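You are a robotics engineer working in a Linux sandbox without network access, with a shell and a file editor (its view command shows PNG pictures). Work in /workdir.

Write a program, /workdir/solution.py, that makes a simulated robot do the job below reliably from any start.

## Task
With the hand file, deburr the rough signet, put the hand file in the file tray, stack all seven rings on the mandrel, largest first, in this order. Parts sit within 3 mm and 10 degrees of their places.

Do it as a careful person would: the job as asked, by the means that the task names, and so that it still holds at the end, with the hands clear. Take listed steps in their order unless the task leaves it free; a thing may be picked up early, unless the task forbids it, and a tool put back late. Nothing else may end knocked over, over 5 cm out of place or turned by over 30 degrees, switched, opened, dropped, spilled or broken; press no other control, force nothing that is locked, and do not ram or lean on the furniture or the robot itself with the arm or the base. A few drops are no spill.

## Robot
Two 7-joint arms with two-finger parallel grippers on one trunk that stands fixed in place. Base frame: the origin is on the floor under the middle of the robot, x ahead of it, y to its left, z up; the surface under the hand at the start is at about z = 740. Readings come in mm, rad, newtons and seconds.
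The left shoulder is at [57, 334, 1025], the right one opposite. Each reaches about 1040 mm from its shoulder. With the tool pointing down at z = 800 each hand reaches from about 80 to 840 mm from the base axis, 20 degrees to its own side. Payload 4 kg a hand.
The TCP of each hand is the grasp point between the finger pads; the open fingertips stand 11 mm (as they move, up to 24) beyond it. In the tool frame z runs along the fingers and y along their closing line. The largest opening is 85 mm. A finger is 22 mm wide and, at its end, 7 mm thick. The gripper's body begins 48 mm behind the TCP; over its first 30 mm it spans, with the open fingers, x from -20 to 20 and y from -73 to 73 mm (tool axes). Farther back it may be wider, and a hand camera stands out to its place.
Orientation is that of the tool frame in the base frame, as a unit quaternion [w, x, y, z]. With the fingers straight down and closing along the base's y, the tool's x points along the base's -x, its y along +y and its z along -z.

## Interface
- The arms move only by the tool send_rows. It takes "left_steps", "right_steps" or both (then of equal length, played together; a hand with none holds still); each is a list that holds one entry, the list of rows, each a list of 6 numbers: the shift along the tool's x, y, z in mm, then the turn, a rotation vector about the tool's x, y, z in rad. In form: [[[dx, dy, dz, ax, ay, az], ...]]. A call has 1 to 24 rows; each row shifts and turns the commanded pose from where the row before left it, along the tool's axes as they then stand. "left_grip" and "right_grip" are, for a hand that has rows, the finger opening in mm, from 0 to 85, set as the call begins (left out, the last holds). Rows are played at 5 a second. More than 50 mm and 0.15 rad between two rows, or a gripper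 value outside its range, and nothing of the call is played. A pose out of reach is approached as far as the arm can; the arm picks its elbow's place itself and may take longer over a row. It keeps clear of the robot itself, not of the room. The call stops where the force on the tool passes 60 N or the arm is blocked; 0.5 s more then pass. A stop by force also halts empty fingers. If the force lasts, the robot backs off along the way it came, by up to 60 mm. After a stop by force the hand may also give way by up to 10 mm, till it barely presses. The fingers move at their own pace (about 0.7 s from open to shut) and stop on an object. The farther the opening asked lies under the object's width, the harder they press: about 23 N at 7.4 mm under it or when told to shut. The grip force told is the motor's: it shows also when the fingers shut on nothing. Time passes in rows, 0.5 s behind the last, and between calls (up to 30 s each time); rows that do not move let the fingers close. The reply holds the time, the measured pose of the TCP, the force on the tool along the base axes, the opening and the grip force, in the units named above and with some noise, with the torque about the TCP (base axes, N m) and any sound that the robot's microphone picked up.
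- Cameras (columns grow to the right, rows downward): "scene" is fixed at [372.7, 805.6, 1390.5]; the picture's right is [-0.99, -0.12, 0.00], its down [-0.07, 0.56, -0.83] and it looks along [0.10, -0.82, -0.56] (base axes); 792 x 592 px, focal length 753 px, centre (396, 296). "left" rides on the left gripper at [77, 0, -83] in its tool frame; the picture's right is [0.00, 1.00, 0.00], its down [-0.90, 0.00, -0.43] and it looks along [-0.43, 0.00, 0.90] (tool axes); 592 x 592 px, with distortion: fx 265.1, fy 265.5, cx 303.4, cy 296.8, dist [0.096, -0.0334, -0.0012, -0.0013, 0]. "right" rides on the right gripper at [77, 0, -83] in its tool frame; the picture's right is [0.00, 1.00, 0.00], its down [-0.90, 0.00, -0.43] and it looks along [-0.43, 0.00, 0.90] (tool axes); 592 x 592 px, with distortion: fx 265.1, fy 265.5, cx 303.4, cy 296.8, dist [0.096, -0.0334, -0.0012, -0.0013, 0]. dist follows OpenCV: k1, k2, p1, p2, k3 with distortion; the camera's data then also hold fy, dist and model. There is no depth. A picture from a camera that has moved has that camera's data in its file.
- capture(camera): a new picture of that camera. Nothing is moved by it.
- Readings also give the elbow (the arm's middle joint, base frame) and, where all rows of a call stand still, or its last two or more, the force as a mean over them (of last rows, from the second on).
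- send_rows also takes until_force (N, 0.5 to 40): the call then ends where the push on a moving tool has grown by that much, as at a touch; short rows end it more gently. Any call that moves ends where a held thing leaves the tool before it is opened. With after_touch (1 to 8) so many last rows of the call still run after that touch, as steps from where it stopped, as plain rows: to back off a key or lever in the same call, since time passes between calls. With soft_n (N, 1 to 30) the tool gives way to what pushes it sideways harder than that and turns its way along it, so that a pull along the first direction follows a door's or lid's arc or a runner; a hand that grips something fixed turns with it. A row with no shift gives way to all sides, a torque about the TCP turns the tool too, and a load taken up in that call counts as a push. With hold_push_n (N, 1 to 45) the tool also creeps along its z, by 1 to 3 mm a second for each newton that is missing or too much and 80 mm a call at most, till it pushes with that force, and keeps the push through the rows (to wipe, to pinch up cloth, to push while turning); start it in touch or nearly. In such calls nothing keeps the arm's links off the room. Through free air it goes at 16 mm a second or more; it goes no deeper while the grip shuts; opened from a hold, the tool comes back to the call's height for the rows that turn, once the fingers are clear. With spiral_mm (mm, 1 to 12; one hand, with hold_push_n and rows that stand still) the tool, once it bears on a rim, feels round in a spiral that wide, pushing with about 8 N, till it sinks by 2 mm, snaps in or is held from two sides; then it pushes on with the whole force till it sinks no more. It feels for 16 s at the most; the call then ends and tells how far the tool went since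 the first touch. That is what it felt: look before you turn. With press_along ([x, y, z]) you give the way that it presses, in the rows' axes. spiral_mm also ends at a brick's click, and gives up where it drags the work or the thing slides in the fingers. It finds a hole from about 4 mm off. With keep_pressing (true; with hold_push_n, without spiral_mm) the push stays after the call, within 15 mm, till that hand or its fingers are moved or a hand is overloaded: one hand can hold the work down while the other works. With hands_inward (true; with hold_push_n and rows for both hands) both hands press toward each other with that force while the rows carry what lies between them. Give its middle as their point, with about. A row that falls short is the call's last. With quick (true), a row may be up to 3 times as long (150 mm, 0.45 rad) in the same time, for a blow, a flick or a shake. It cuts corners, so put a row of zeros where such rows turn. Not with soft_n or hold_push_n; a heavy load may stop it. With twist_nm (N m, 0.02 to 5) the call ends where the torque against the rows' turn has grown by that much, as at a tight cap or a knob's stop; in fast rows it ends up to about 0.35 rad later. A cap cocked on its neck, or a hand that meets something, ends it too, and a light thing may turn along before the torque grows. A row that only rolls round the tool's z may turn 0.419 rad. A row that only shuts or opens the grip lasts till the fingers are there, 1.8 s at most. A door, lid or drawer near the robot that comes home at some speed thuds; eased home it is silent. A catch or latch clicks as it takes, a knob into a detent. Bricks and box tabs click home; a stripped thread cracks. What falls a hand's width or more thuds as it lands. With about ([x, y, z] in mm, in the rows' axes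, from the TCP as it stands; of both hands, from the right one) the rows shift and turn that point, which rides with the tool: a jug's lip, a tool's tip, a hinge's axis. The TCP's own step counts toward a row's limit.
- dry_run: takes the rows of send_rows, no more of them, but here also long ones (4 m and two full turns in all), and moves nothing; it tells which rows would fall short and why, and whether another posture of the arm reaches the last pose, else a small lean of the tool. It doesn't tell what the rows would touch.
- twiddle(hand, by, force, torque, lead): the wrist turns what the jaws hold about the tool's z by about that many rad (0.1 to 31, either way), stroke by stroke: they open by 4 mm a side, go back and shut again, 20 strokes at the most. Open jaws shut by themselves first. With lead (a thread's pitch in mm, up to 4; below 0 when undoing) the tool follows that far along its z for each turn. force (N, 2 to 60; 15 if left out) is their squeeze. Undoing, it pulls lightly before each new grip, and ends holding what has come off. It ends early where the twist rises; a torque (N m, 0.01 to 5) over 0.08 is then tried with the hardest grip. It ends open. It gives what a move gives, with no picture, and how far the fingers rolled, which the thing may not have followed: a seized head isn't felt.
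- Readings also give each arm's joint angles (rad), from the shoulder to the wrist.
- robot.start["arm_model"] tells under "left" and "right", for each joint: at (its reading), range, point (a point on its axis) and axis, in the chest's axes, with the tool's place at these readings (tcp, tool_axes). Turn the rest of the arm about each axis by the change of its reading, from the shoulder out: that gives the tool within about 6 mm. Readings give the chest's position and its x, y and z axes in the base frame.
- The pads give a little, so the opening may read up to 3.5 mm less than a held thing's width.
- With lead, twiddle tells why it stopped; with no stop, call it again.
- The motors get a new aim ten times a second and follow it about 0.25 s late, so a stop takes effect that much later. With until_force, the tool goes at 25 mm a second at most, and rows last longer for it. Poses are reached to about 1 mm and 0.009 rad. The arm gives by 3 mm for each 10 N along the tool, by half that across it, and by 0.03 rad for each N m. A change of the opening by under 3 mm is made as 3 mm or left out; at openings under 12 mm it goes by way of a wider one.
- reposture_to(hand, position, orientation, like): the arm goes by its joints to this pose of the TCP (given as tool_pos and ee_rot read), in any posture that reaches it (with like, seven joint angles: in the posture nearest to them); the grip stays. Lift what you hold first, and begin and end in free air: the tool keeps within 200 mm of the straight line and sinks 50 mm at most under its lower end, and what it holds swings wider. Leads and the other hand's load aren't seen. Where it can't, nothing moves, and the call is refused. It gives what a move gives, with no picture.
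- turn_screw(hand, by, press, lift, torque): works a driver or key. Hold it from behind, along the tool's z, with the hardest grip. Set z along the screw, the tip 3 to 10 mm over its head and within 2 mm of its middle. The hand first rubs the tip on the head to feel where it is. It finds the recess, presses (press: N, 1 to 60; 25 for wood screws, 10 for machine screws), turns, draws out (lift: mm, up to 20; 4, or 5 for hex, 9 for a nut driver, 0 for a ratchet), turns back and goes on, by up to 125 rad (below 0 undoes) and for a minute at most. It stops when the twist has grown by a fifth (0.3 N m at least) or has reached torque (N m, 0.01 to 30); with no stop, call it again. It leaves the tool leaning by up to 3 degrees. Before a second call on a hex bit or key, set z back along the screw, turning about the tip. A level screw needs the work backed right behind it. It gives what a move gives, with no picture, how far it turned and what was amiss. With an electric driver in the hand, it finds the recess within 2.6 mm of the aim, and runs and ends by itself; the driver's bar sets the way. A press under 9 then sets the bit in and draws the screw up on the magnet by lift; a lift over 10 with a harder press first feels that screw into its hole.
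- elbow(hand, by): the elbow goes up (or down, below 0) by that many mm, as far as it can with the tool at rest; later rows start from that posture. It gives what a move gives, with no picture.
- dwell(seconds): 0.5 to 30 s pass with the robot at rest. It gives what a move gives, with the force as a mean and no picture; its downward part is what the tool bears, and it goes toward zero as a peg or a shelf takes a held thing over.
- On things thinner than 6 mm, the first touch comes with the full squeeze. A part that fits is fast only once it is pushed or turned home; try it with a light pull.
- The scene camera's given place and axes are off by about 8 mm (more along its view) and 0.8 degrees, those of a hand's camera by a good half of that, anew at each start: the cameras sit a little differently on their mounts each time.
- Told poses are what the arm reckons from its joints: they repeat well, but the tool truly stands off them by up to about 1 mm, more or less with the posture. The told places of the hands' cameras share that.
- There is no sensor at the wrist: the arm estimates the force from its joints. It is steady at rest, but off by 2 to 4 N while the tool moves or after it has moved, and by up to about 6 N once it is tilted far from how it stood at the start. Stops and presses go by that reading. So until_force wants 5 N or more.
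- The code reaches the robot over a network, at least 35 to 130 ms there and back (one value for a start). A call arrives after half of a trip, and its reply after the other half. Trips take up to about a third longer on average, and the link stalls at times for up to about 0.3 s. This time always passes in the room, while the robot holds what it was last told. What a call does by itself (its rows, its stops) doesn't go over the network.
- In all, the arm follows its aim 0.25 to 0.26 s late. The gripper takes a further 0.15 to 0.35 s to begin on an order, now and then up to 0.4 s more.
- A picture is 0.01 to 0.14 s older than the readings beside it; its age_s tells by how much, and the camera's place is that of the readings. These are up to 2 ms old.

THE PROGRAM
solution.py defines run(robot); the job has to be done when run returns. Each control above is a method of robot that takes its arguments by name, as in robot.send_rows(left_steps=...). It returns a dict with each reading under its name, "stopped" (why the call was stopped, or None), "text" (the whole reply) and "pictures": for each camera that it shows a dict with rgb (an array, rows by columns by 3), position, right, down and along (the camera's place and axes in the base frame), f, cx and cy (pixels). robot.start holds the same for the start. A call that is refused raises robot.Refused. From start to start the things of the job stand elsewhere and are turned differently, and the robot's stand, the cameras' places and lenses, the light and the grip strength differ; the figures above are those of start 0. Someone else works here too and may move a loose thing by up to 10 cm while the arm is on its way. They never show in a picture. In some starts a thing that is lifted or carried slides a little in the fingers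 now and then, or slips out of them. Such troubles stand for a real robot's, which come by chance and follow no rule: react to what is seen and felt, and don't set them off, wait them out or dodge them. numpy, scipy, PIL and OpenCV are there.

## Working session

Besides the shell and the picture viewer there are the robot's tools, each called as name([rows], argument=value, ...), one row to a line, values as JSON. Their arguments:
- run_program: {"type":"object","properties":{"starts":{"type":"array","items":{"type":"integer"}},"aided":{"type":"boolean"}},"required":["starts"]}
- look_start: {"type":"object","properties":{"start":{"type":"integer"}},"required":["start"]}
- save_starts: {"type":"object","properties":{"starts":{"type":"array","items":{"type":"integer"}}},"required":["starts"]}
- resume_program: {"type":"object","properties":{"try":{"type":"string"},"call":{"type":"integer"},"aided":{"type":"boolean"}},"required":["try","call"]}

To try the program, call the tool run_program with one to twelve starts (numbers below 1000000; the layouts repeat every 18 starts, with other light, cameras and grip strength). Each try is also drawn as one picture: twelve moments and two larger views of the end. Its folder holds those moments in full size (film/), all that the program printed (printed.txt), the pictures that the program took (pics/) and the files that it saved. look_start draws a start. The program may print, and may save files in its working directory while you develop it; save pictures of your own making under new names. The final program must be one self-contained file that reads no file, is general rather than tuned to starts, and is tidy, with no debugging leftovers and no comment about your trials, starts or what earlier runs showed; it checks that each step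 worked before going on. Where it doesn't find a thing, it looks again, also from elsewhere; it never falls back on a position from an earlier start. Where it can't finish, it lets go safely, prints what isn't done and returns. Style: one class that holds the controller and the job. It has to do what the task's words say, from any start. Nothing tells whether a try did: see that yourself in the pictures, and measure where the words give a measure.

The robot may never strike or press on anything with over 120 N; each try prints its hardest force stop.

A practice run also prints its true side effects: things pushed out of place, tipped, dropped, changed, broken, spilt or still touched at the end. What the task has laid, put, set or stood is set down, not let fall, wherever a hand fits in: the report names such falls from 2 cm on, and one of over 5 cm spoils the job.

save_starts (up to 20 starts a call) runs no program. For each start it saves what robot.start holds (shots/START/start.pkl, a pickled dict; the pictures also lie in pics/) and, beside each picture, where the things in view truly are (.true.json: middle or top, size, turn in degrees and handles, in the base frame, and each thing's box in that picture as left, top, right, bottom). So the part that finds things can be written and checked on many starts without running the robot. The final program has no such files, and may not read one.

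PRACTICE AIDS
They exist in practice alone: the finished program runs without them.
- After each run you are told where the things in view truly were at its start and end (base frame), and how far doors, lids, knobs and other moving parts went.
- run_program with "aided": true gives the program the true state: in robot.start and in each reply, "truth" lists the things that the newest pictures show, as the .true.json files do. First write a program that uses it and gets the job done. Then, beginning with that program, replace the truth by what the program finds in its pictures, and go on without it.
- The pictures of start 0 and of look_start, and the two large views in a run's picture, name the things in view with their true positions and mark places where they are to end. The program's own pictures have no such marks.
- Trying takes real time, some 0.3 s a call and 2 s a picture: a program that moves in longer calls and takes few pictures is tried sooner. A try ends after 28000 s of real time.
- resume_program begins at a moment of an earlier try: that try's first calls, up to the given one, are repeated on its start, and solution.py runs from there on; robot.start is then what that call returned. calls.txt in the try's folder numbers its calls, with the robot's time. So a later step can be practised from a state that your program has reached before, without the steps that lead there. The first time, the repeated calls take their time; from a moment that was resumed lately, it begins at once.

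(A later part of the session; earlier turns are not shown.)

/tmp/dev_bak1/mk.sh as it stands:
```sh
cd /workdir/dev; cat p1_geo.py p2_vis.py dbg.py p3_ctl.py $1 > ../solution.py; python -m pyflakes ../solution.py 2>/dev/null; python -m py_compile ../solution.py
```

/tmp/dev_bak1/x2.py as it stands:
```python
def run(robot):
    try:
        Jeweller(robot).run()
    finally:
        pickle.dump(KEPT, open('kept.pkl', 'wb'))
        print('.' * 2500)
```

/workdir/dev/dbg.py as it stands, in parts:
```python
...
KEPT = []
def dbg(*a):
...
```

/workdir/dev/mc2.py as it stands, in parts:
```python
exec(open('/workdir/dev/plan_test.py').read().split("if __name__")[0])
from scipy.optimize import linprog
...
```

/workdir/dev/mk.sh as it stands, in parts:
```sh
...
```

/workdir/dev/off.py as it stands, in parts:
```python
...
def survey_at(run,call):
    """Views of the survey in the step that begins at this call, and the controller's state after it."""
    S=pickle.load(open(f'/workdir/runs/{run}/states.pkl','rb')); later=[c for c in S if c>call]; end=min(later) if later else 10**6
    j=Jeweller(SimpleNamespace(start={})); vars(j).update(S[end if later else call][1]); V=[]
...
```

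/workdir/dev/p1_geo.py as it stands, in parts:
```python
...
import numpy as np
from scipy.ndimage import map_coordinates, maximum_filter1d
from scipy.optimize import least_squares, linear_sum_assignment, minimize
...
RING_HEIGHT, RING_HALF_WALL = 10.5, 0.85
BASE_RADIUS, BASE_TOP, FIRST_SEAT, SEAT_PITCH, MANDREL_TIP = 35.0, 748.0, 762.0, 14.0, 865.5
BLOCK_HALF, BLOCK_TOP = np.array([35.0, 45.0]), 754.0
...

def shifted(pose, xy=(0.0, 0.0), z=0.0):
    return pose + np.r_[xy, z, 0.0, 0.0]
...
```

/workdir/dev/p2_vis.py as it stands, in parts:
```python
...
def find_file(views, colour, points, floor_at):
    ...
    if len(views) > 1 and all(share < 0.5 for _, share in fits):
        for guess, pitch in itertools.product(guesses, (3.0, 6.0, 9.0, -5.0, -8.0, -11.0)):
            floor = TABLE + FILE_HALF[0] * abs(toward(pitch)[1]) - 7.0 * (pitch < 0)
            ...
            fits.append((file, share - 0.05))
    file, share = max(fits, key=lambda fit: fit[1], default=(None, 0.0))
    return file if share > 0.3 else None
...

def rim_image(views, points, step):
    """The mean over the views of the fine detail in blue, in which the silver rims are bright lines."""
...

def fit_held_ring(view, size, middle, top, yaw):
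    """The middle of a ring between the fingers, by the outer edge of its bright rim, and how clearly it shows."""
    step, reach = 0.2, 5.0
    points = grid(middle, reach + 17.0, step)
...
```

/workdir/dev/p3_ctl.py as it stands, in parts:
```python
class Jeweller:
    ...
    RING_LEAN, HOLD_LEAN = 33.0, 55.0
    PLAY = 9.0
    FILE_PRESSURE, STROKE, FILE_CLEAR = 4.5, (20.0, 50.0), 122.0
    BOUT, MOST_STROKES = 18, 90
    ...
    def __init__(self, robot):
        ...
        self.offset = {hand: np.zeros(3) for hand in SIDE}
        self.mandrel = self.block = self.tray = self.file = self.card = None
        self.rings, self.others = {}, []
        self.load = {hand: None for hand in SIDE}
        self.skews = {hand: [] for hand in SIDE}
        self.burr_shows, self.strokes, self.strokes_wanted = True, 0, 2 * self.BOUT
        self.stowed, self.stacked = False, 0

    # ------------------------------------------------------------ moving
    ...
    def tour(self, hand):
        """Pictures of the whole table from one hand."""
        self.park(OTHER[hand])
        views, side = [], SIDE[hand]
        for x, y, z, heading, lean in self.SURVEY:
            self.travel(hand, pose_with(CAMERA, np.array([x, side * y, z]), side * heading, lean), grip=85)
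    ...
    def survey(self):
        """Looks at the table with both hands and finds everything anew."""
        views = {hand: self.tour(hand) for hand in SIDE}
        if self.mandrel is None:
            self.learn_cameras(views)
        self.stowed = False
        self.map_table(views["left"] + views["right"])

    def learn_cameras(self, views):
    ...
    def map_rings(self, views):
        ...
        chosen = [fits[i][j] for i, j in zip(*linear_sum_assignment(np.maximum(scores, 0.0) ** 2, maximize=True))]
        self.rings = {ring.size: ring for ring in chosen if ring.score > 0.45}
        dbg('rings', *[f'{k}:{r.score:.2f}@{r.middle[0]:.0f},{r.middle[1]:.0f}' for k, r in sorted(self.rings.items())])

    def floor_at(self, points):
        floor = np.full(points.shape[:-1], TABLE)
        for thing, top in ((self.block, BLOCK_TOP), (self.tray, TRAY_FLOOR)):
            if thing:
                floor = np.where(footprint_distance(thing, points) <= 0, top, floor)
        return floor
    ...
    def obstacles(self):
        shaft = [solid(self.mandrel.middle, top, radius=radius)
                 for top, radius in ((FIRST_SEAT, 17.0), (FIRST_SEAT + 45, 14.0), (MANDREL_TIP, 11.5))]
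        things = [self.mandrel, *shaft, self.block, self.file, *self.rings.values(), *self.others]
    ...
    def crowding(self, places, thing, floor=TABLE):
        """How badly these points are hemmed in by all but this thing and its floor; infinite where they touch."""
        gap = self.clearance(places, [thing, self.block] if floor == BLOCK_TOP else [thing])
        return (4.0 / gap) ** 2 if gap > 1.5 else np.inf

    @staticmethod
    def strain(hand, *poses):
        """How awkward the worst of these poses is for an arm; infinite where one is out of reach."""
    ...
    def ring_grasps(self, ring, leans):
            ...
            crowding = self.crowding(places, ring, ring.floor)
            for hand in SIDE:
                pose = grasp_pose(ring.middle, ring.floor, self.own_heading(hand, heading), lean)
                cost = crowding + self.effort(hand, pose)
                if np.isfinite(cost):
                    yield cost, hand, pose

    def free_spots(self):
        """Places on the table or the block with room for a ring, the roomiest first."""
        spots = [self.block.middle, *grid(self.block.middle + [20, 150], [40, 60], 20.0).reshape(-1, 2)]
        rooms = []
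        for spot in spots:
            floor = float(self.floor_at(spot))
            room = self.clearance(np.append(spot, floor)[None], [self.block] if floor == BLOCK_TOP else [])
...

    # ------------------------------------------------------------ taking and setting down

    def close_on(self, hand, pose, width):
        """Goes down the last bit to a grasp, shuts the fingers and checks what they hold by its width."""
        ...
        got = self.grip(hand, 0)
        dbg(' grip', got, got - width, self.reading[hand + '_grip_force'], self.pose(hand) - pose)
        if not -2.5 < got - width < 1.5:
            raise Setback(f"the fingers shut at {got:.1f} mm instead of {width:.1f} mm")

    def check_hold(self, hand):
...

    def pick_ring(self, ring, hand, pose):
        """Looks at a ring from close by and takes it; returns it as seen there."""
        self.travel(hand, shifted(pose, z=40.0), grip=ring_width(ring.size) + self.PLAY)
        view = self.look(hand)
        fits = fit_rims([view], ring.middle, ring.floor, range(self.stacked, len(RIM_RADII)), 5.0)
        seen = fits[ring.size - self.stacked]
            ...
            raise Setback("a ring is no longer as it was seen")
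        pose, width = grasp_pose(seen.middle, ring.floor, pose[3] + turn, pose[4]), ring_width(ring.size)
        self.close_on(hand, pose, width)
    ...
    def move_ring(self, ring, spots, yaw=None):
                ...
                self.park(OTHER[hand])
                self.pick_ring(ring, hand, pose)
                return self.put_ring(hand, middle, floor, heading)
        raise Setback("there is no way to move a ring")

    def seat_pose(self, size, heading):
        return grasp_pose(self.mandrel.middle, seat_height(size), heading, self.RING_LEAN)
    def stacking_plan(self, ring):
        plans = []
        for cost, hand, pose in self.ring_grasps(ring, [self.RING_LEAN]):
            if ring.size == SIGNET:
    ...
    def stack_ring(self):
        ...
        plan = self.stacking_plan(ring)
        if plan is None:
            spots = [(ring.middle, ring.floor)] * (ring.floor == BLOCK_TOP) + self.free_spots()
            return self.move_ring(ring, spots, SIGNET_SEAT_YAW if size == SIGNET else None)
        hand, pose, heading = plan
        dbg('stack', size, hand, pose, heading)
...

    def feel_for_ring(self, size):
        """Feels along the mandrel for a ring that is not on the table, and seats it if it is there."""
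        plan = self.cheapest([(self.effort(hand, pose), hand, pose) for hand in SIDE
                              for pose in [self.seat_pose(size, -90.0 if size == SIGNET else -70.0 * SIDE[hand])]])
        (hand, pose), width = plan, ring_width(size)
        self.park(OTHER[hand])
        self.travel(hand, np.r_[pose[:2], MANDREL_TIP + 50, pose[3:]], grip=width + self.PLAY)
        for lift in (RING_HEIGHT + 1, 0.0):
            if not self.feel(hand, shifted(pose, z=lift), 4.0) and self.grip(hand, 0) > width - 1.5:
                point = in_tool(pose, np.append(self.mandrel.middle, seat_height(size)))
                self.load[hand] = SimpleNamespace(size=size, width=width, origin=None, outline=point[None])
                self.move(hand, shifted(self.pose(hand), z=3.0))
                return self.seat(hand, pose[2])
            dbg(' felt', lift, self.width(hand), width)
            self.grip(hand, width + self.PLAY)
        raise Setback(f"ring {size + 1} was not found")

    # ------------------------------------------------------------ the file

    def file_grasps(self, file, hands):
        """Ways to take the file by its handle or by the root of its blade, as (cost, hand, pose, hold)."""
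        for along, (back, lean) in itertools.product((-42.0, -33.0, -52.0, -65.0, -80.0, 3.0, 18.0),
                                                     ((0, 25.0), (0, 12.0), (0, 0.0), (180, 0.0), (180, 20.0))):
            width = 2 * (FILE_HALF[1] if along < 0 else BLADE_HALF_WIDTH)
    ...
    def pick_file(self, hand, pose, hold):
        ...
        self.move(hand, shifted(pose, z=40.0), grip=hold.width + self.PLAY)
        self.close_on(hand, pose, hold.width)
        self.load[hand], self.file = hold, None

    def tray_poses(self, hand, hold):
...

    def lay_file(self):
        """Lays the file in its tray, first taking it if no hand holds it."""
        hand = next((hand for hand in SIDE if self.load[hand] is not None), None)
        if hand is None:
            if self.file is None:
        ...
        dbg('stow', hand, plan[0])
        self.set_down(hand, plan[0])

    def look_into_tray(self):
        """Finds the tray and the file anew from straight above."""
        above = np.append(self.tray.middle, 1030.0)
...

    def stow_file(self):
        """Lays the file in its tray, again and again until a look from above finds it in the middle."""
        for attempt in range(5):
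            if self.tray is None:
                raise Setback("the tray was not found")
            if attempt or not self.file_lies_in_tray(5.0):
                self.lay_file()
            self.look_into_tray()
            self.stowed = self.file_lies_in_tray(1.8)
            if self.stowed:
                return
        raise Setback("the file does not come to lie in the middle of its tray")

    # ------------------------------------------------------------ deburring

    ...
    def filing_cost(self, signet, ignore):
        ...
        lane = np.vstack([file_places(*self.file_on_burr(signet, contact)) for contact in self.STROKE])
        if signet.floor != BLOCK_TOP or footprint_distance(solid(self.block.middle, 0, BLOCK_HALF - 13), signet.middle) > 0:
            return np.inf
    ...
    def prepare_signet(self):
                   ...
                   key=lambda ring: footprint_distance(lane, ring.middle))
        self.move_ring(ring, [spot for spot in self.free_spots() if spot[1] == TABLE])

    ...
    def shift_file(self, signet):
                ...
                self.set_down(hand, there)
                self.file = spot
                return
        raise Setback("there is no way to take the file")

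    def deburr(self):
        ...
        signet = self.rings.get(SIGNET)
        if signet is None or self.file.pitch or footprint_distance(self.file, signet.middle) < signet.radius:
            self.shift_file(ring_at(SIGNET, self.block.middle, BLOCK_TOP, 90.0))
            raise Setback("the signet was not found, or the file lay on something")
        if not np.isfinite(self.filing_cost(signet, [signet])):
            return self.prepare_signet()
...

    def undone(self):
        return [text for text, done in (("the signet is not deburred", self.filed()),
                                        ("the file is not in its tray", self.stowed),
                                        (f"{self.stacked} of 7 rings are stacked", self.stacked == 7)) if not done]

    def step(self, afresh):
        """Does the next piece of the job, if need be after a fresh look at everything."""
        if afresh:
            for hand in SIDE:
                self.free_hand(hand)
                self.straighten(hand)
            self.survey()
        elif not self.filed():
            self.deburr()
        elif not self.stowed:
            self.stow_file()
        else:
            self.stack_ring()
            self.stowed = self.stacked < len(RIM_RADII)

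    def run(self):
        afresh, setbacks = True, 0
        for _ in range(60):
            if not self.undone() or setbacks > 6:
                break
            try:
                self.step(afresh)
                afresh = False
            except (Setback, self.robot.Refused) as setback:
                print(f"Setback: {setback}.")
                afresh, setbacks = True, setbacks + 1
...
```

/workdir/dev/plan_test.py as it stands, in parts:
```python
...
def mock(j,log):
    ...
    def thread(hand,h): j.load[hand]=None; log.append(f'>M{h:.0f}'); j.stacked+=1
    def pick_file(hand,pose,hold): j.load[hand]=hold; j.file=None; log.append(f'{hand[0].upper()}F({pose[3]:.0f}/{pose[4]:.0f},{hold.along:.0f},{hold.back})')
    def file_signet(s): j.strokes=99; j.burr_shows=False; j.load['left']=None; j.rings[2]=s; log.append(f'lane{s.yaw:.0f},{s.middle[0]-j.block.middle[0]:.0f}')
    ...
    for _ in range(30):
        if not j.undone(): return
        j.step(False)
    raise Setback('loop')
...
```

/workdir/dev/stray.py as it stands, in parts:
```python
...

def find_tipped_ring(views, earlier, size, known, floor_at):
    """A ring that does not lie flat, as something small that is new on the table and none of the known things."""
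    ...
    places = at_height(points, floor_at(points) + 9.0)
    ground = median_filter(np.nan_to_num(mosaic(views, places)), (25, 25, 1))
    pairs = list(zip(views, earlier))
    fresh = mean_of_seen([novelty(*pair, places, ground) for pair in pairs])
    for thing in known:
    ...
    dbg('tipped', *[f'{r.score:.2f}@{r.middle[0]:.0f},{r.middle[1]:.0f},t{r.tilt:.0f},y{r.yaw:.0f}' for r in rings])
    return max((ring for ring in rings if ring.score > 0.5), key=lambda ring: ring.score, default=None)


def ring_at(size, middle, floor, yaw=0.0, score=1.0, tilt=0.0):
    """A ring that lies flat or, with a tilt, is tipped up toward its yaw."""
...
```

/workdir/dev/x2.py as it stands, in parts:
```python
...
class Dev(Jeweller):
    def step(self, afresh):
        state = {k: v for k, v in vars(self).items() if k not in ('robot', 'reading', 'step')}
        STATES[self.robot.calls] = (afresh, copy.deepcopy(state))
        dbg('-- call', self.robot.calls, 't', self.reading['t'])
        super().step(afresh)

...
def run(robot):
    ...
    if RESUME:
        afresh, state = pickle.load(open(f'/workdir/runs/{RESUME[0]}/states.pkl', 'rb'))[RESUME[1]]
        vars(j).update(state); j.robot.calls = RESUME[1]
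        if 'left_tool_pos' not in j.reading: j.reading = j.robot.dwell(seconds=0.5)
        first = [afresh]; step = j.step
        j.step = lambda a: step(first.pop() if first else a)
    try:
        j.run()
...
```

```bash
cd /workdir && cp dev/p3_ctl.py dev/p3_ctl.bak2 && cp dev/p2_vis.py dev/p2_vis.bak2 && python - <<'EOF'
p='dev/p3_ctl.py'
s=open(p).read()
def rep(a,b,n=1):
    global s
    assert s.count(a)>=1,a
    assert n!=1 or s.count(a)==1,a
    s=s.replace(a,b)
def between(a,b,new):
    global s
    i=s.index(a); k=s.index(b,i); s=s[:i]+new+s[k:]

rep('''    PLAY = 9.0
''','''    GRIPS = ((0.0, 11.0), (12.0, 3.5), (22.0, 3.5), (RING_LEAN, 3.5), (0.0, 4.5), (0.0, 17.5), (12.0, 11.0))
    PLAY = 9.0
''')
rep('''        self.mandrel = self.block = self.tray = self.file = self.card = None
''','''        self.first_views = self.mandrel = self.block = self.tray = self.file = self.card = None
''')
rep('''        self.stowed, self.stacked = False, 0
''','''        self.mapped = self.laid = self.stowed = False
        self.stacked = self.retries = 0
        self.chance = np.random.default_rng(1)
''')
rep('''        views = {hand: self.tour(hand) for hand in SIDE}
        if self.mandrel is None:
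            self.learn_cameras(views)
        self.stowed = False
        self.map_table(views["left"] + views["right"])
''','''        for hand in SIDE:
            self.free_hand(hand)
            self.straighten(hand)
        views = {hand: self.tour(hand) for hand in SIDE}
        if self.mandrel is None:
            self.learn_cameras(views)
        self.map_table(views["left"] + views["right"])
        self.mapped, self.stowed = True, False
''')
rep('''        self.rings = {ring.size: ring for ring in chosen if ring.score > 0.45}
''','''        self.rings = {ring.size: ring for ring in chosen if ring.score > 0.45}
        missing = [size for size in sizes if size not in self.rings]
        if missing and self.first_views:
            known = [solid(self.mandrel.middle, FIRST_SEAT, radius=COLLAR_RADIUS), self.file, *self.rings.values()]
            tipped = find_tipped_ring(list(zip(views, self.first_views)), missing[0], filter(None, known), self.floor_at)
            self.rings.update({tipped.size: tipped} if tipped else {})
        self.first_views = self.first_views or views
''')
rep('''        for thing, top in ((self.block, BLOCK_TOP), (self.tray, TRAY_FLOOR)):''','''        for thing, top in ((self.mandrel, BASE_TOP), (self.block, BLOCK_TOP), (self.tray, TRAY_FLOOR)):''')
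rep("((FIRST_SEAT, 17.0),","((FIRST_SEAT, COLLAR_RADIUS),")
rep('''        gap = self.clearance(places, [thing, self.block] if floor == BLOCK_TOP else [thing])
''','''        gap = self.clearance(places, [thing, {BLOCK_TOP: self.block, BASE_TOP: self.mandrel}.get(floor)])
''')
between('''    @staticmethod
    def cheapest(plans):''','''    # ------------------------------------------------------------ taking and setting down''','''    def cheapest(self, plans):
        """The plan with the least cost, which is its first entry; where setbacks repeat, chance has a say."""
        spread = max(self.retries - 1, 0)
        plan = min(plans, key=lambda plan: plan[0] + spread * self.chance.random(), default=None)
        return plan[1:] if plan and np.isfinite(plan[0]) else None

    def ring_grasps(self, ring, grips):
        """Ways to take a ring, as (cost, hand, pose). A grip is a lean and how far the fingers reach behind the ring."""
        headings = ring.yaw + np.arange(0.0, 360.0, 180.0 if ring.tilt else 90.0 if ring.size == SIGNET else 10.0)
        for heading, (lean, behind) in itertools.product(headings, grips):
            pose = grasp_pose(ring.middle, ring.floor, heading, lean, behind)
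            crowding = self.crowding(hand_places(pose, ring_width(ring.size) + self.PLAY), ring, ring.floor)
            for hand in SIDE:
                pose = np.r_[pose[:3], self.own_heading(hand, heading), lean]
                cost = crowding + self.effort(hand, pose) + 3.0 * ((lean, behind) in self.GRIPS[4:])
                if np.isfinite(cost):
                    yield cost, hand, pose

    def free_spots(self, block=True):
        """Places on the table or the block with room for a ring, the roomiest first."""
        spots = [self.block.middle] * block + [*grid(self.block.middle + [30, 30], [60, 180], 20.0).reshape(-1, 2)]
        rooms = []
        for index, spot in enumerate(spots):
            floor = BLOCK_TOP if index < block else TABLE
            room = self.clearance(np.append(spot, floor)[None], [self.block] * (index < block))
            if room > 32 and self.floor_at(spot) == floor:
                rooms.append((min(room, 60.0) - 20.0 * (spot[1] < self.block.middle[1]), spot, floor))
        return [(spot, floor) for _, spot, floor in sorted(rooms, key=lambda entry: -entry[0])]

''')
rep('''    def close_on(self, hand, pose, width):''','''    def close_on(self, hand, pose, least, most):''')
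rep('''        dbg(' grip', got, got - width, self.reading[hand + '_grip_force'], self.pose(hand) - pose)
        if not -2.5 < got - width < 1.5:
            raise Setback(f"the fingers shut at {got:.1f} mm instead of {width:.1f} mm")
''','''        dbg(' grip', got, got - most + 1.5, self.reading[hand + '_grip_force'], self.pose(hand) - pose)
        if not least < got < most:
            raise Setback(f"the fingers shut at {got:.1f} mm instead of {least:.1f} to {most:.1f} mm")
''')
rep('''        self.close_on(hand, pose, hold.width)
        self.load[hand], self.file = hold, None
''','''        self.close_on(hand, pose, hold.width - 2.5, hold.width + 1.5)
        self.load[hand], self.file, self.laid = hold, None, False
''')
rep('''        self.travel(hand, shifted(pose, z=40.0), grip=ring_width(ring.size) + self.PLAY)
        view = self.look(hand)
''','''        width = ring_width(ring.size)
        self.park(OTHER[hand])
        self.travel(hand, shifted(pose, z=40.0), grip=width + self.PLAY)
        view = self.look(hand)
''')
between('''        pose, width = grasp_pose(seen.middle, ring.floor, pose[3] + turn''','''    def seat_pose(''','''        self.close_on(hand, carried_along(pose, ring, seen.middle, ring.floor, pose[3] + turn), width - 2.5, width + 1.5)
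        self.note_ring(hand, seen)
        del self.rings[ring.size]
        return seen

    def note_ring(self, hand, ring):
        """Notes how a ring that has just been taken sits in the fingers, which have centred it between them."""
        pose = self.pose(hand)
        point = in_tool(pose, np.append(ring.middle, ring.floor)) * [1, 0, 1]
        ring.middle = (pose[:3] + tool_axes(*pose[3:]) @ point)[:2]
        self.load[hand] = SimpleNamespace(size=ring.size, width=self.width(hand), origin=pose, point=point,
                                          outline=point[None], turn=ring.yaw - pose[3], lean=pose[4])

    def move_ring(self, ring, spots, yaw=None):
        """Moves a ring to the first of these spots that can be done, if possible turning it to a yaw."""
        if ring.tilt:
            return self.right_ring(ring)
        grasps = sorted(self.ring_grasps(ring, self.GRIPS), key=lambda grasp: grasp[0])[:60]
        for middle, floor in spots[:12]:
            plans = []
            for (cost, hand, pose), turn in itertools.product(grasps, (0, -60, 60, -120, 120)):
                heading = self.own_heading(hand, pose[3] + turn + (0.0 if yaw is None else yaw - ring.yaw))
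                there = carried_along(pose, ring, middle, floor, heading)
                cost += self.effort(hand, there) + (100.0 if turn and yaw is not None else 0.0)
                if np.isfinite(cost):
                    cost += self.crowding(hand_places(there, ring_width(ring.size) + self.PLAY), ring, floor)
                plans.append((cost, hand, pose, heading))
            plan = self.cheapest(plans)
            if plan:
                hand, pose, heading = plan
                dbg('move', ring.size, hand, pose, 'to', middle, heading)
                self.pick_ring(ring, hand, pose)
                load = self.load[hand]
                self.set_down(hand, pose_with(load.point, np.append(middle, floor), heading, load.lean))
                self.rings[ring.size] = ring_at(ring.size, middle, floor, wrapped(heading + load.turn) * (ring.size == SIGNET))
                return
        self.free_up(ring)

    def right_ring(self, ring):
        """Takes a ring that stands on edge or leans on something, and lays it flat where it has room."""
        plan = self.cheapest(self.ring_grasps(ring, [grip for grip in self.GRIPS if grip[0] < 20]))
        if plan is None:
            return self.free_up(ring)
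        hand, pose = plan
        dbg('right', ring.size, hand, pose)
        self.park(OTHER[hand])
        self.travel(hand, shifted(pose, z=40.0), grip=ring_width(ring.size) + self.PLAY)
        self.close_on(hand, pose, RING_HEIGHT - 3.5, ring_width(ring.size) + self.PLAY - 2.0)
        self.note_ring(hand, self.rings.pop(ring.size))
        self.lay_aside(hand, self.HOLD_LEAN)

    def lay_aside(self, hand, lean):
        """Lays the ring that a hand holds on a free spot, where it has to be found anew."""
        for middle, floor in self.free_spots(block=False):
            poses = [grasp_pose(middle, floor, self.own_heading(hand, heading), lean) for heading in range(0, 360, 30)]
            plan = self.cheapest((self.effort(hand, pose) + self.crowding(hand_places(pose, 45.0), None), pose)
                                 for pose in poses)
            if plan:
                self.mapped = False
                return self.set_down(hand, plan[0])
        raise Setback("there is no room to lay a ring aside")

    def free_up(self, thing):
        """Makes room round a thing that no hand can take: moves a ring away from it, or else nudges it."""
        gaps = {size: footprint_distance(thing, ring.middle) - ring.radius for size, ring in self.rings.items()}
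        for ring in (self.rings[size] for size in sorted(gaps, key=gaps.get) if gaps[size] < 18):
            if ring is not thing and ring not in self.stuck and any(self.ring_grasps(ring, self.GRIPS)):
                self.stuck.append(thing)
                return self.move_ring(ring, self.free_spots(block=False))
        self.nudge(thing)

    def nudge(self, thing):
        """Pushes a thing a little way toward more room, with shut fingers."""
        spots = {tuple(thing.middle + share * thing.half[0] * toward(thing.yaw)) for share in (-0.9, -0.4, 0.85)}
        floor, plans = thing.floor + getattr(thing, "tilt", 0.0) / 90 * thing.radius, []
        for spot, way in itertools.product(np.array(list(spots)), map(toward, range(0, 360, 20))):
            room = min(self.clearance(np.append(spot + reach * way, thing.floor + 1)[None], [thing]) for reach in (12, 25))
            back = thing.half[1] + thing.radius + 15
            for heading, lean, hand in itertools.product(range(0, 360, 30), (0.0, 25.0, 50.0), SIDE):
                poses = [grasp_pose(spot + reach * way, floor, self.own_heading(hand, heading), lean, 11 - lean / 7)
                         for reach in (-back, -back / 2, 0.0, 30 - back)]
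                cost = self.effort(hand, poses[0]) + 200 / max(room - thing.radius + 4, 1.0)
                for pose, ignored in zip(poses, (None, thing, thing, thing)):
                    if np.isfinite(cost):
                        cost += self.crowding(hand_places(pose, 0.0), ignored, thing.floor)
                plans.append((cost, hand, poses[0], poses[-1]))
        plan = self.cheapest(plans)
        if plan is None:
            raise Setback("a thing lies where no hand can get at it")
        hand, start, end = plan
        dbg('nudge', hand, start, end)
        self.mapped = False
        self.park(OTHER[hand])
        self.travel(hand, shifted(start, z=22.0), grip=0)
        if not self.feel(hand, start, 3.0):
            self.feel(hand, end, 5.0, 8.0)
        self.move(hand, shifted(self.pose(hand), 0.1 * (start - end)[:2], 2.0), shifted(self.pose(hand), z=40.0))

''')
rep('''        for cost, hand, pose in self.ring_grasps(ring, [self.RING_LEAN]):''','''        for cost, hand, pose in self.ring_grasps(ring, [(self.RING_LEAN, 3.5)] * (not ring.tilt)):''')
rep('''        self.park(OTHER[hand])
        self.pick_ring(ring, hand, pose)
        self.thread(hand, heading)''','''        self.pick_ring(ring, hand, pose)
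        self.thread(hand, heading)''')
rep('''    def pick_ring(self, ring, hand, pose):''','''    def pick_ring(self, ring, hand, pose):''')
rep('''        width = ring_width(ring.size)
        self.park(OTHER[hand])
        self.travel''','''        width = ring_width(ring.size)
        if self.load[OTHER[hand]] is None:
            self.park(OTHER[hand])
        self.travel''')
between('''    def feel_for_ring(self, size):''','''    # ------------------------------------------------------------ the file''','''    def feel_for_ring(self, size):
        """Feels down the mandrel for a ring that is not on the table: seats it, or takes it off if it hangs high."""
        hand, pose = self.cheapest([(self.effort(hand, pose), hand, pose) for hand in SIDE
                                    for pose in [self.seat_pose(size, -90.0 if size == SIGNET else -70.0 * SIDE[hand])]])
        width, felt = ring_width(size), 0
        self.park(OTHER[hand])
        self.travel(hand, np.r_[pose[:2], MANDREL_TIP + 50, pose[3:]])
        for lift in np.arange(0.0, MANDREL_TIP + 4 - seat_height(size), 6.0)[::-1]:
            self.grip(hand, width + 1.5 * self.PLAY)
            self.feel(hand, shifted(pose, z=lift), 4.0)
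            felt = felt + 1 if self.grip(hand, 0) > width - 1.5 else 0
            dbg(' felt', lift, self.width(hand), width)
            if felt > (lift > 0):
                self.note_ring(hand, ring_at(size, self.mandrel.middle, seat_height(size) + lift))
                self.load[hand].origin = None
                if lift > 12:
                    self.rise(hand)
                    return self.lay_aside(hand, self.RING_LEAN)
                self.move(hand, shifted(self.pose(hand), z=4.0))
                return self.seat(hand, pose[2])
        raise Setback(f"ring {size + 1} was not found")

''')
rep('''            if plan is None:
                raise Setback("there is no way to take the file")
            hand = plan[0]
''','''            if plan is None:
                return self.free_up(self.file)
            hand = plan[0]
''')
rep('''        self.set_down(hand, plan[0])

    def look_into_tray''','''        self.set_down(hand, plan[0])
        self.laid = True

    def look_into_tray''')
between('''    def stow_file(self):''','''    # ------------------------------------------------------------ deburring''','''    def stow_file(self):
        """Lays the file in its tray unless it was laid there before, and checks from above that it lies in the middle."""
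        if self.tray is None:
            raise Setback("the tray was not found")
        if not (self.laid and self.file_lies_in_tray(5.0)):
            self.lay_file()
        if self.laid:
            self.look_into_tray()
            self.laid = self.stowed = self.file_lies_in_tray(1.8)

''')
rep('''    def lay_file(self):
        """Lays the file in its tray, first taking it if no hand holds it."""
''','''    def lay_file(self):
        """Lays the file in its tray, first taking it if no hand holds it."""
        self.laid = False
''')
rep('''        self.move_ring(ring, [spot for spot in self.free_spots() if spot[1] == TABLE])''','''        self.move_ring(ring, self.free_spots(block=False))''')
rep('''        if signet.floor != BLOCK_TOP or footprint_distance(solid(self.block.middle, 0, BLOCK_HALF - 13), signet.middle) > 0:''',
'''        if signet.tilt or footprint_distance(solid(self.block.middle, 0, BLOCK_HALF - 13), signet.middle) > 0:''')
rep('''        for spot in spots:
            if self.clearance(at_height''','''        for spot in spots if grasps else []:
            if self.clearance(at_height''')
rep('''                self.file = spot
                return
        raise Setback("there is no way to take the file")
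''','''                self.file = spot
                return
        self.free_up(file)
''')
rep('''        if signet is None or self.file.pitch or footprint_distance(self.file, signet.middle) < signet.radius:
            self.shift_file(ring_at(SIGNET, self.block.middle, BLOCK_TOP, 90.0))
            raise Setback("the signet was not found, or the file lay on something")
''','''        propped = self.file.pitch or self.file.floor > TRAY_FLOOR
        if signet is None or propped or footprint_distance(self.file, signet.middle) < signet.radius:
            self.mapped = False
            return self.shift_file(ring_at(SIGNET, self.block.middle, BLOCK_TOP, 90.0))
''')
between('''    def undone(self):''','''        for hand in SIDE:
            self.free_hand(hand)
            self.park(hand)''','''    def undone(self):
        return [text for text, done in (("the signet is not deburred", self.filed() and not self.burr_shows),
                                        ("the file is not in its tray", self.stowed),
                                        (f"{self.stacked} of 7 rings are stacked", self.stacked == 7)) if not done]

    def step(self):
        """Does the next piece of the job. After the last ring the file is checked once more."""
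        self.stuck = []
        if not self.mapped:
            self.survey()
        elif not self.filed():
            self.deburr()
        elif not self.stowed:
            self.stow_file()
        else:
            self.stack_ring()
            self.stowed = self.stacked < len(RIM_RADII)

    def run(self):
        progress, idle = None, 0
        while not (self.stacked == len(RIM_RADII) and self.stowed) and idle < self.PATIENCE:
            if progress != (self.strokes, self.stacked):
                progress, idle, self.retries = (self.strokes, self.stacked), 0, 0
            idle += 1
            try:
                self.step()
            except (Setback, self.robot.Refused) as setback:
                print(f"Setback: {setback}.")
                self.mapped, self.retries = False, self.retries + 1
''')
rep('''    PLAY = 9.0
''','''    PLAY, PATIENCE = 9.0, 24
''')
rep("        self.rings, self.others = {}, []\n","        self.rings, self.others, self.stuck = {}, [], []\n")
rep("ring not in self.stuck","not any(ring is other for other in self.stuck)")
open(p,'w').write(s)

p='dev/p1_geo.py'
s=open(p).read()
rep("from scipy.ndimage import map_coordinates, maximum_filter1d","from scipy.ndimage import map_coordinates, maximum_filter1d, median_filter")
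rep("BASE_RADIUS, BASE_TOP, FIRST_SEAT, SEAT_PITCH, MANDREL_TIP = 35.0, 748.0, 762.0, 14.0, 865.5","BASE_RADIUS, BASE_TOP, COLLAR_RADIUS = 35.0, 748.0, 17.0\nFIRST_SEAT, SEAT_PITCH, MANDREL_TIP = 762.0, 14.0, 865.5")
rep('''def shifted(pose''','''def carried_along(pose, thing, middle, floor, heading):
    """The pose that has the same hold on a thing, were the thing at another place and the hand at this heading."""
    return pose_with(in_tool(pose, np.append(thing.middle, thing.floor)), np.append(middle, floor), heading, pose[4])


def shifted(pose''')
open(p,'w').write(s)

p='dev/p2_vis.py'
s=open(p).read()
st=open('dev/stray.py').read()
ringat=st[st.index('def ring_at('):]; st=st[:st.index('def ring_at(')]
between('def ring_at(','def rim_image(',ringat+'\n\n')
st=st.replace("def find_tipped_ring(views, earlier, size, known, floor_at):","def find_tipped_ring(pairs, size, known, floor_at):").replace("    pairs = list(zip(views, earlier))\n","").replace("mosaic(views, places)","mosaic([view for view, _ in pairs], places)").replace("ring.score > 0.5","ring.score > 0.32")
rep('''

def fit_held_ring(''','\n'+st+'def fit_held_ring(')
between('''        for guess, pitch in itertools.product(guesses, (3.0''','''    file, share = max(fits''','''        for guess, lift, pitch in itertools.product(guesses, (2.0, 6.0, 10.0, 14.0, 18.0), np.arange(-9.0, 10.0, 3.0)):
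            floor = TABLE + lift - HANDLE_MIDDLE * toward(pitch)[1]
            if floor - FILE_HALF[0] * abs(toward(pitch)[1]) > TABLE - (9.0 if pitch < 0 else 2.0):
                file, share = fit_file(views, lying_file(guess.middle, floor, guess.yaw, pitch))
                fits.append((file, share - 0.05))
''')
open(p,'w').write(s)

p='dev/plan_test.py'
s=open(p).read()
rep("        if not j.undone(): return\n        j.step(False)","        if not j.undone(): return\n        j.mapped=True; j.step()")
rep("j.file=None; log","j.file=None; j.laid=False; log")
open(p,'w').write(s)
p='dev/x2.py'
s=open(p).read()
rep("def step(self, afresh):","def step(self):"); rep("(afresh, copy.deepcopy(state))","(None, copy.deepcopy(state))"); rep("super().step(afresh)","super().step()")
rep("('robot', 'reading', 'step')}","('robot', 'reading', 'first_views')}\n        if self.first_views and 'first' not in STATES: STATES['first'] = self.first_views")
rep('''        afresh, state = pickle.load(open(f'/workdir/runs/{RESUME[0]}/states.pkl', 'rb'))[RESUME[1]]
        vars(j).update(state); j.robot.calls = RESUME[1]
''','''        S = pickle.load(open(f'/workdir/runs/{RESUME[0]}/states.pkl', 'rb'))
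        vars(j).update(S[RESUME[1]][1]); j.robot.calls = RESUME[1]; j.first_views = S.get('first')
''')
rep('''        first = [afresh]; step = j.step
        j.step = lambda a: step(first.pop() if first else a)
''','')
open(p,'w').write(s)
EOF
sed -i 's/later=\[c for c in S if c>call\]/later=[c for c in S if c!="first" and c>call]/' dev/off.py
sh dev/mk.sh x2.py; time python dev/plan_test.py
```

```text
0 [585.  60.] 2s R2(29/12) >90B RF(42/0,-42,180) L2(-90/55) lane90,-9 >90T tray L0(-70/33) >M-75 L1(0/33) >M-75 L2(90/33) >M-90 L3(-70/33) >M-75 L4(-70/33) >M-75 L5(-60/33) >M-75 L6(-60/33) >M-75 tray
1 [585. -40.] 3s L2(-51/0) >-180B RF(-63/12,-42,0) L2(-90/55) lane90,0 >90T tray L0(-80/33) >M-75 R1(90/33) >M75 R2(-90/33) >M90 L3(-70/33) >M-75 R4(90/33) >M75 L5(-70/33) >M-75 R6(60/33) >M75 tray
2 [585. -90.] 3s R2(168/0) >108B RF(16/20,-42,180) >16T RF(16/0,-42,180) L2(-72/55) lane108,9 >90T tray R0(80/33) >M75 L1(-70/33) >M-75 R2(-72/33) >M90 L3(-80/33) >M-75 R4(90/33) >M75 R5(80/33) >M75 L6(-70/33) >M-75 tray
3 [685. -40.] 3s R2(3/22) >99B RF(59/25,-42,0) L2(-81/55) lane99,0 >107T tray L0(-50/33) >M-60 L1(-50/33) >M-60 R2(-81/33) >M90 R3(90/33) >M60 R4(80/33) >M60 R5(70/33) >M60 R6(90/33) >M60 tray
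4 [585. -40.] 3s R2(52/12) >90B RF(-7/12,-42,0) L2(-90/55) lane90,0 >94T tray L0(-60/33) >M-75 L1(-80/33) >M-75 R2(-90/33) >M90 L3(-70/33) >M-75 R4(70/33) >M75 L5(-60/33) >M-75 L6(-70/33) >M-75 tray
5 [585. -90.] 3s L2(-4/22) >9B RF(93/0,-42,180) L2(-81/55) lane99,0 >90T tray L0(-90/33) >M-75 R1(60/33) >M75 R2(-81/33) >M90 L3(-70/33) >M-75 L4(-70/33) >M-75 L5(-70/33) >M-75 L6(-70/33) >M-75 tray
6 [585. -40.] 3s L2(2/12) >-180B RF(-64/12,-42,0) L2(-90/55) lane90,0 >56T tray R0(70/33) >M75 R1(100/33) >M75 R2(-90/33) >M90 L3(-30/33) >M-75 L4(-60/33) >M-75 L5(-70/33) >M-75 R6(70/33) >M75 tray
7 [585.  10.] 3s R2(66/0) >90B RF(1/0,-42,180) L2(-90/55) lane90,0 >90T tray R0(90/33) >M75 R1(80/33) >M75 R2(-90/33) >M90 L3(-60/33) >M-75 R4(10/33) >M75 R5(100/33) >M75 L6(-60/33) >M-75 tray
8 [ 635. -140.] 3s R2(14/33) >90B RF(41/0,-42,180) L2(-90/55) lane90,0 >90T tray L0(-30/33) >M-60 L1(-70/33) >M-60 R2(-90/33) >M90 L3(-60/33) >M-60 R4(50/33) >M60 R5(100/33) >M60 R6(70/33) >M60 tray
9 [685.  60.] 3s L2(-40/22) >-90B RF(-31/0,-42,180) L2(-90/55) lane90,0 >90T tray L0(-70/33) >M-60 L1(-50/33) >M-60 L2(-180/12) >0B L2(-90/33) >M-90 L3(-40/33) >M-60 L4(-40/33) >M-60 L5(-70/33) >M-60 L6(-50/33) >M-60 tray
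10 [635. -40.] 3s R2(120/12) >0B RF(-3/12,-42,0) L2(-90/55) lane90,0 >90T tray R0(50/33) >M75 R1(80/33) >M75 R2(-90/33) >M90 R3(90/33) >M75 R4(90/33) >M75 L5(-60/33) >M-75 L6(-70/33) >M-75 tray
11 [ 635. -140.] 3s R2(-73/0) >90B RF(-64/12,-42,0) L2(-90/55) lane90,0 >90T tray R0(80/33) >M60 R1(80/33) >M60 R2(-90/33) >M90 R3(70/33) >M60 R4(30/33) >M60 L5(-50/33) >M-60 R6(60/33) >M60 tray
12 [585. -40.] 3s L2(-126/12) >18B RF(-16/12,-42,0) L2(-72/55) lane108,0 >109T tray L0(-10/33) >M-75 L1(-70/33) >M-75 R2(-72/33) >M90 R3(80/33) >M75 L4(-90/33) >M-75 R5(90/33) >M75 L6(-70/33) >M-75 tray
13 [635. -90.] 3s L2(-14/33) >-99B RF(2/0,-42,180) L2(-99/55) lane81,0 >90T tray R0(60/33) >M60 R1(90/33) >M60 R2(-99/33) >M90 R3(70/33) >M60 R4(50/33) >M60 L5(-70/33) >M-60 R6(80/33) >M60 tray
14 [585. -90.] 3s R2(45/22) >99B RF(-50/12,-42,0) L2(-81/55) lane99,0 >90T tray R0(90/33) >M75 L1(-90/33) >M-75 R2(-81/33) >M90 R3(110/33) >M75 L4(-60/33) >M-75 L5(-70/33) >M-75 R6(60/33) >M75 tray
15 [635. 110.] 3s L2(-69/22) >27B RF(43/25,-42,0) L2(-63/55) lane117,18 >90T tray R0(70/33) >M60 L1(-50/33) >M-60 L2(-63/12) >90B L2(-90/33) >M-90 L3(-50/33) >M-60 L4(-80/33) >M-60 R5(90/33) >M60 L6(-30/33) >M-60 tray
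16 [585. -40.] 4s L0(-80/22) >-80T L2(-113/12) >9B RF(87/25,-42,0) L2(-81/55) lane99,0 >103T tray R0(80/33) >M75 R1(70/33) >M75 R2(-81/33) >M90 L3(-70/33) >M-75 R4(90/33) >M75 R5(60/33) >M75 R6(70/33) >M75 tray
17 [635. -90.] 4s L2(-154/12) >0B RF(86/20,3,180) >86T RF(86/0,-42,180) L2(-90/55) lane90,0 >90T tray L0(-60/33) >M-60 R1(100/33) >M60 R2(-90/33) >M90 R3(80/33) >M60 R4(60/33) >M60 L5(-70/33) >M-60 R6(50/33) >M60 tray
real	0m54.039s
user	0m53.127s
sys	0m0.703s
```

```bash
cd /workdir && python - <<'EOF'
p='dev/p3_ctl.py'
s=open(p).read()
def rep(a,b):
    global s
    assert s.count(a)==1,a
    s=s.replace(a,b)
rep("        self.rings, self.others, self.stuck = {}, [], []\n","        self.rings, self.others = {}, []\n")
rep("        self.stuck = []\n","")
rep('''            if ring is not thing and not any(ring is other for other in self.stuck) and any(self.ring_grasps(ring, self.GRIPS)):
                self.stuck.append(thing)
''','''            if any(self.ring_grasps(ring, self.GRIPS)):
''')
rep('''        for heading, (lean, behind) in itertools.product(headings, grips):
''','''        for heading, (lean, behind) in itertools.product(headings, grips):
            if ring.tilt and lean > 20:
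                continue
''')
rep("[(self.RING_LEAN, 3.5)] * (not ring.tilt)","[(self.RING_LEAN, 3.5)]")
rep('''        if ring.tilt:
            return self.right_ring(ring)
        grasps = sorted(self.ring_grasps(ring, self.GRIPS), key=lambda grasp: grasp[0])[:60]
''','''        grasps = sorted(self.ring_grasps(ring, self.GRIPS), key=lambda grasp: grasp[0])[:60]
        if not grasps:
            return self.free_up(ring)
        if ring.tilt:
            return self.right_ring(ring, *self.cheapest(grasps))
''')
rep('''                return
        self.free_up(ring)
''','''                return
        raise Setback("there is no room to move a ring to")
''')
rep('''    def right_ring(self, ring):''','''    def right_ring(self, ring, hand, pose):''')
rep('''        plan = self.cheapest(self.ring_grasps(ring, [grip for grip in self.GRIPS if grip[0] < 20]))
        if plan is None:
            return self.free_up(ring)
        hand, pose = plan
''','')
open(p,'w').write(s)
EOF
cat > dev/x4.py <<'EOF'

class Messer(Dev):
    messed = -1
    def look(self, hand):
        r = self.robot.capture(camera=hand)
        view = make_view(r["pictures"][hand], self.offset[hand]); remount(view, self.mount[hand]); view.wood = self.wood[hand]
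        view.truth = r.get("truth")
        return view
    def map_table(self, views):
        Jeweller.map_table(self, views)
        if self.messed >= 0:
            keep('survey', views=views, state={k: v for k, v in vars(self).items() if k not in ('robot', 'reading', 'first_views')})
            T = {tuple(t['centre']): t for v in views for t in v.truth or [] if 'centre' in t and t['name'] in ('filigree ring', 'plain band', 'rough signet')}
            for t in T.values():
                if t['tilt'] not in (0, 180) or 746 < t['centre'][2] < 766: dbg('   true', t['size'], t['centre'], t['tilt'], t['yaw'])
    def stack_ring(self):
        k = self.stacked
        if k <= self.messed or k not in self.rings or self.rings[k].tilt: return Jeweller.stack_ring(self)
        self.messed = k; rng = self.rng; ring = self.rings[k]; M = self.mandrel.middle; R = ring.radius
        mode = MODES[(k + self.shift) % len(MODES)]
        lean = 55.0 if mode.startswith('edge') else 33.0
        G = sorted(self.ring_grasps(ring, [(lean, 3.5)]), key=lambda g: g[0])
        if not G: return dbg('cannot mess', k)
        _, hand, pose = G[0]; self.pick_ring(ring, hand, pose); load = self.load[hand]
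        centre = load.point + UP @ tool_axes(*pose[3:]) * 5.25
        for _ in range(3000):
            p = M + rng.normal(0, 90, 2); h = self.own_heading(hand, rng.uniform(0, 360))
            c = min(footprint_distance(t, p) for t in self.obstacles() + [self.tray])
            if mode == 'edge': ok, z, l = c > 25, TABLE + R + 3, -33
            if mode == 'edge2': ok, z, l = R < c < R + 5, TABLE + R + 4, -33
            if mode == 'lean': ok, z, l = -2 < c < R - 5, TABLE + 24, 33
            if mode == 'behind': p = M + (35 + R + 0.5) * toward(rng.uniform(-40, 40)); ok, z, l = True, TABLE + 18, 33
            if mode == 'base': p = M + (18 + R) * toward(rng.uniform(0, 360)); ok, z, l = True, TABLE + 22, 33
            if mode == 'tip': p = M; ok, z, l = True, MANDREL_TIP + 9, 3
            there = pose_with(centre, np.append(p, z), h, l)
            if ok and np.isfinite(self.effort(hand, there)) and self.clearance(hand_places(there, 2 * R + 6)) > 3: break
        else: dbg('no place'); there = shifted(pose, z=3)
        dbg('MESS', k, mode, p, p - M)
        self.travel(hand, shifted(there, z=25)); self.feel(hand, there, 5.0); self.grip(hand, load.width + 6); self.load[hand] = None
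        self.mapped = False

MODES = ['edge', 'lean', 'edge2', 'behind', 'edge2', 'tip', 'base']
def run(robot):
    j = Messer(Counted(robot)); seed = int(robot.start['left_tool_pos'][0] * 10); j.rng = np.random.default_rng(seed); j.shift = seed % 7
    j.strokes, j.burr_shows = 99, False
    j.stow_file = lambda: setattr(j, 'stowed', True)
    j.PATIENCE = 12
    try:
        j.run()
    finally:
        pickle.dump(KEPT, open('kept.pkl', 'wb')); pickle.dump({'first': j.first_views}, open('states.pkl', 'wb')); print('.' * 2500)
EOF
sed -i "s/not in ('robot', 'reading', 'first_views')}/not in ('robot', 'reading', 'first_views', 'stow_file')}/" dev/x2.py dev/x4.py; sh dev/mk.sh "x2.py x4.py"
```

```text
(no output)
```

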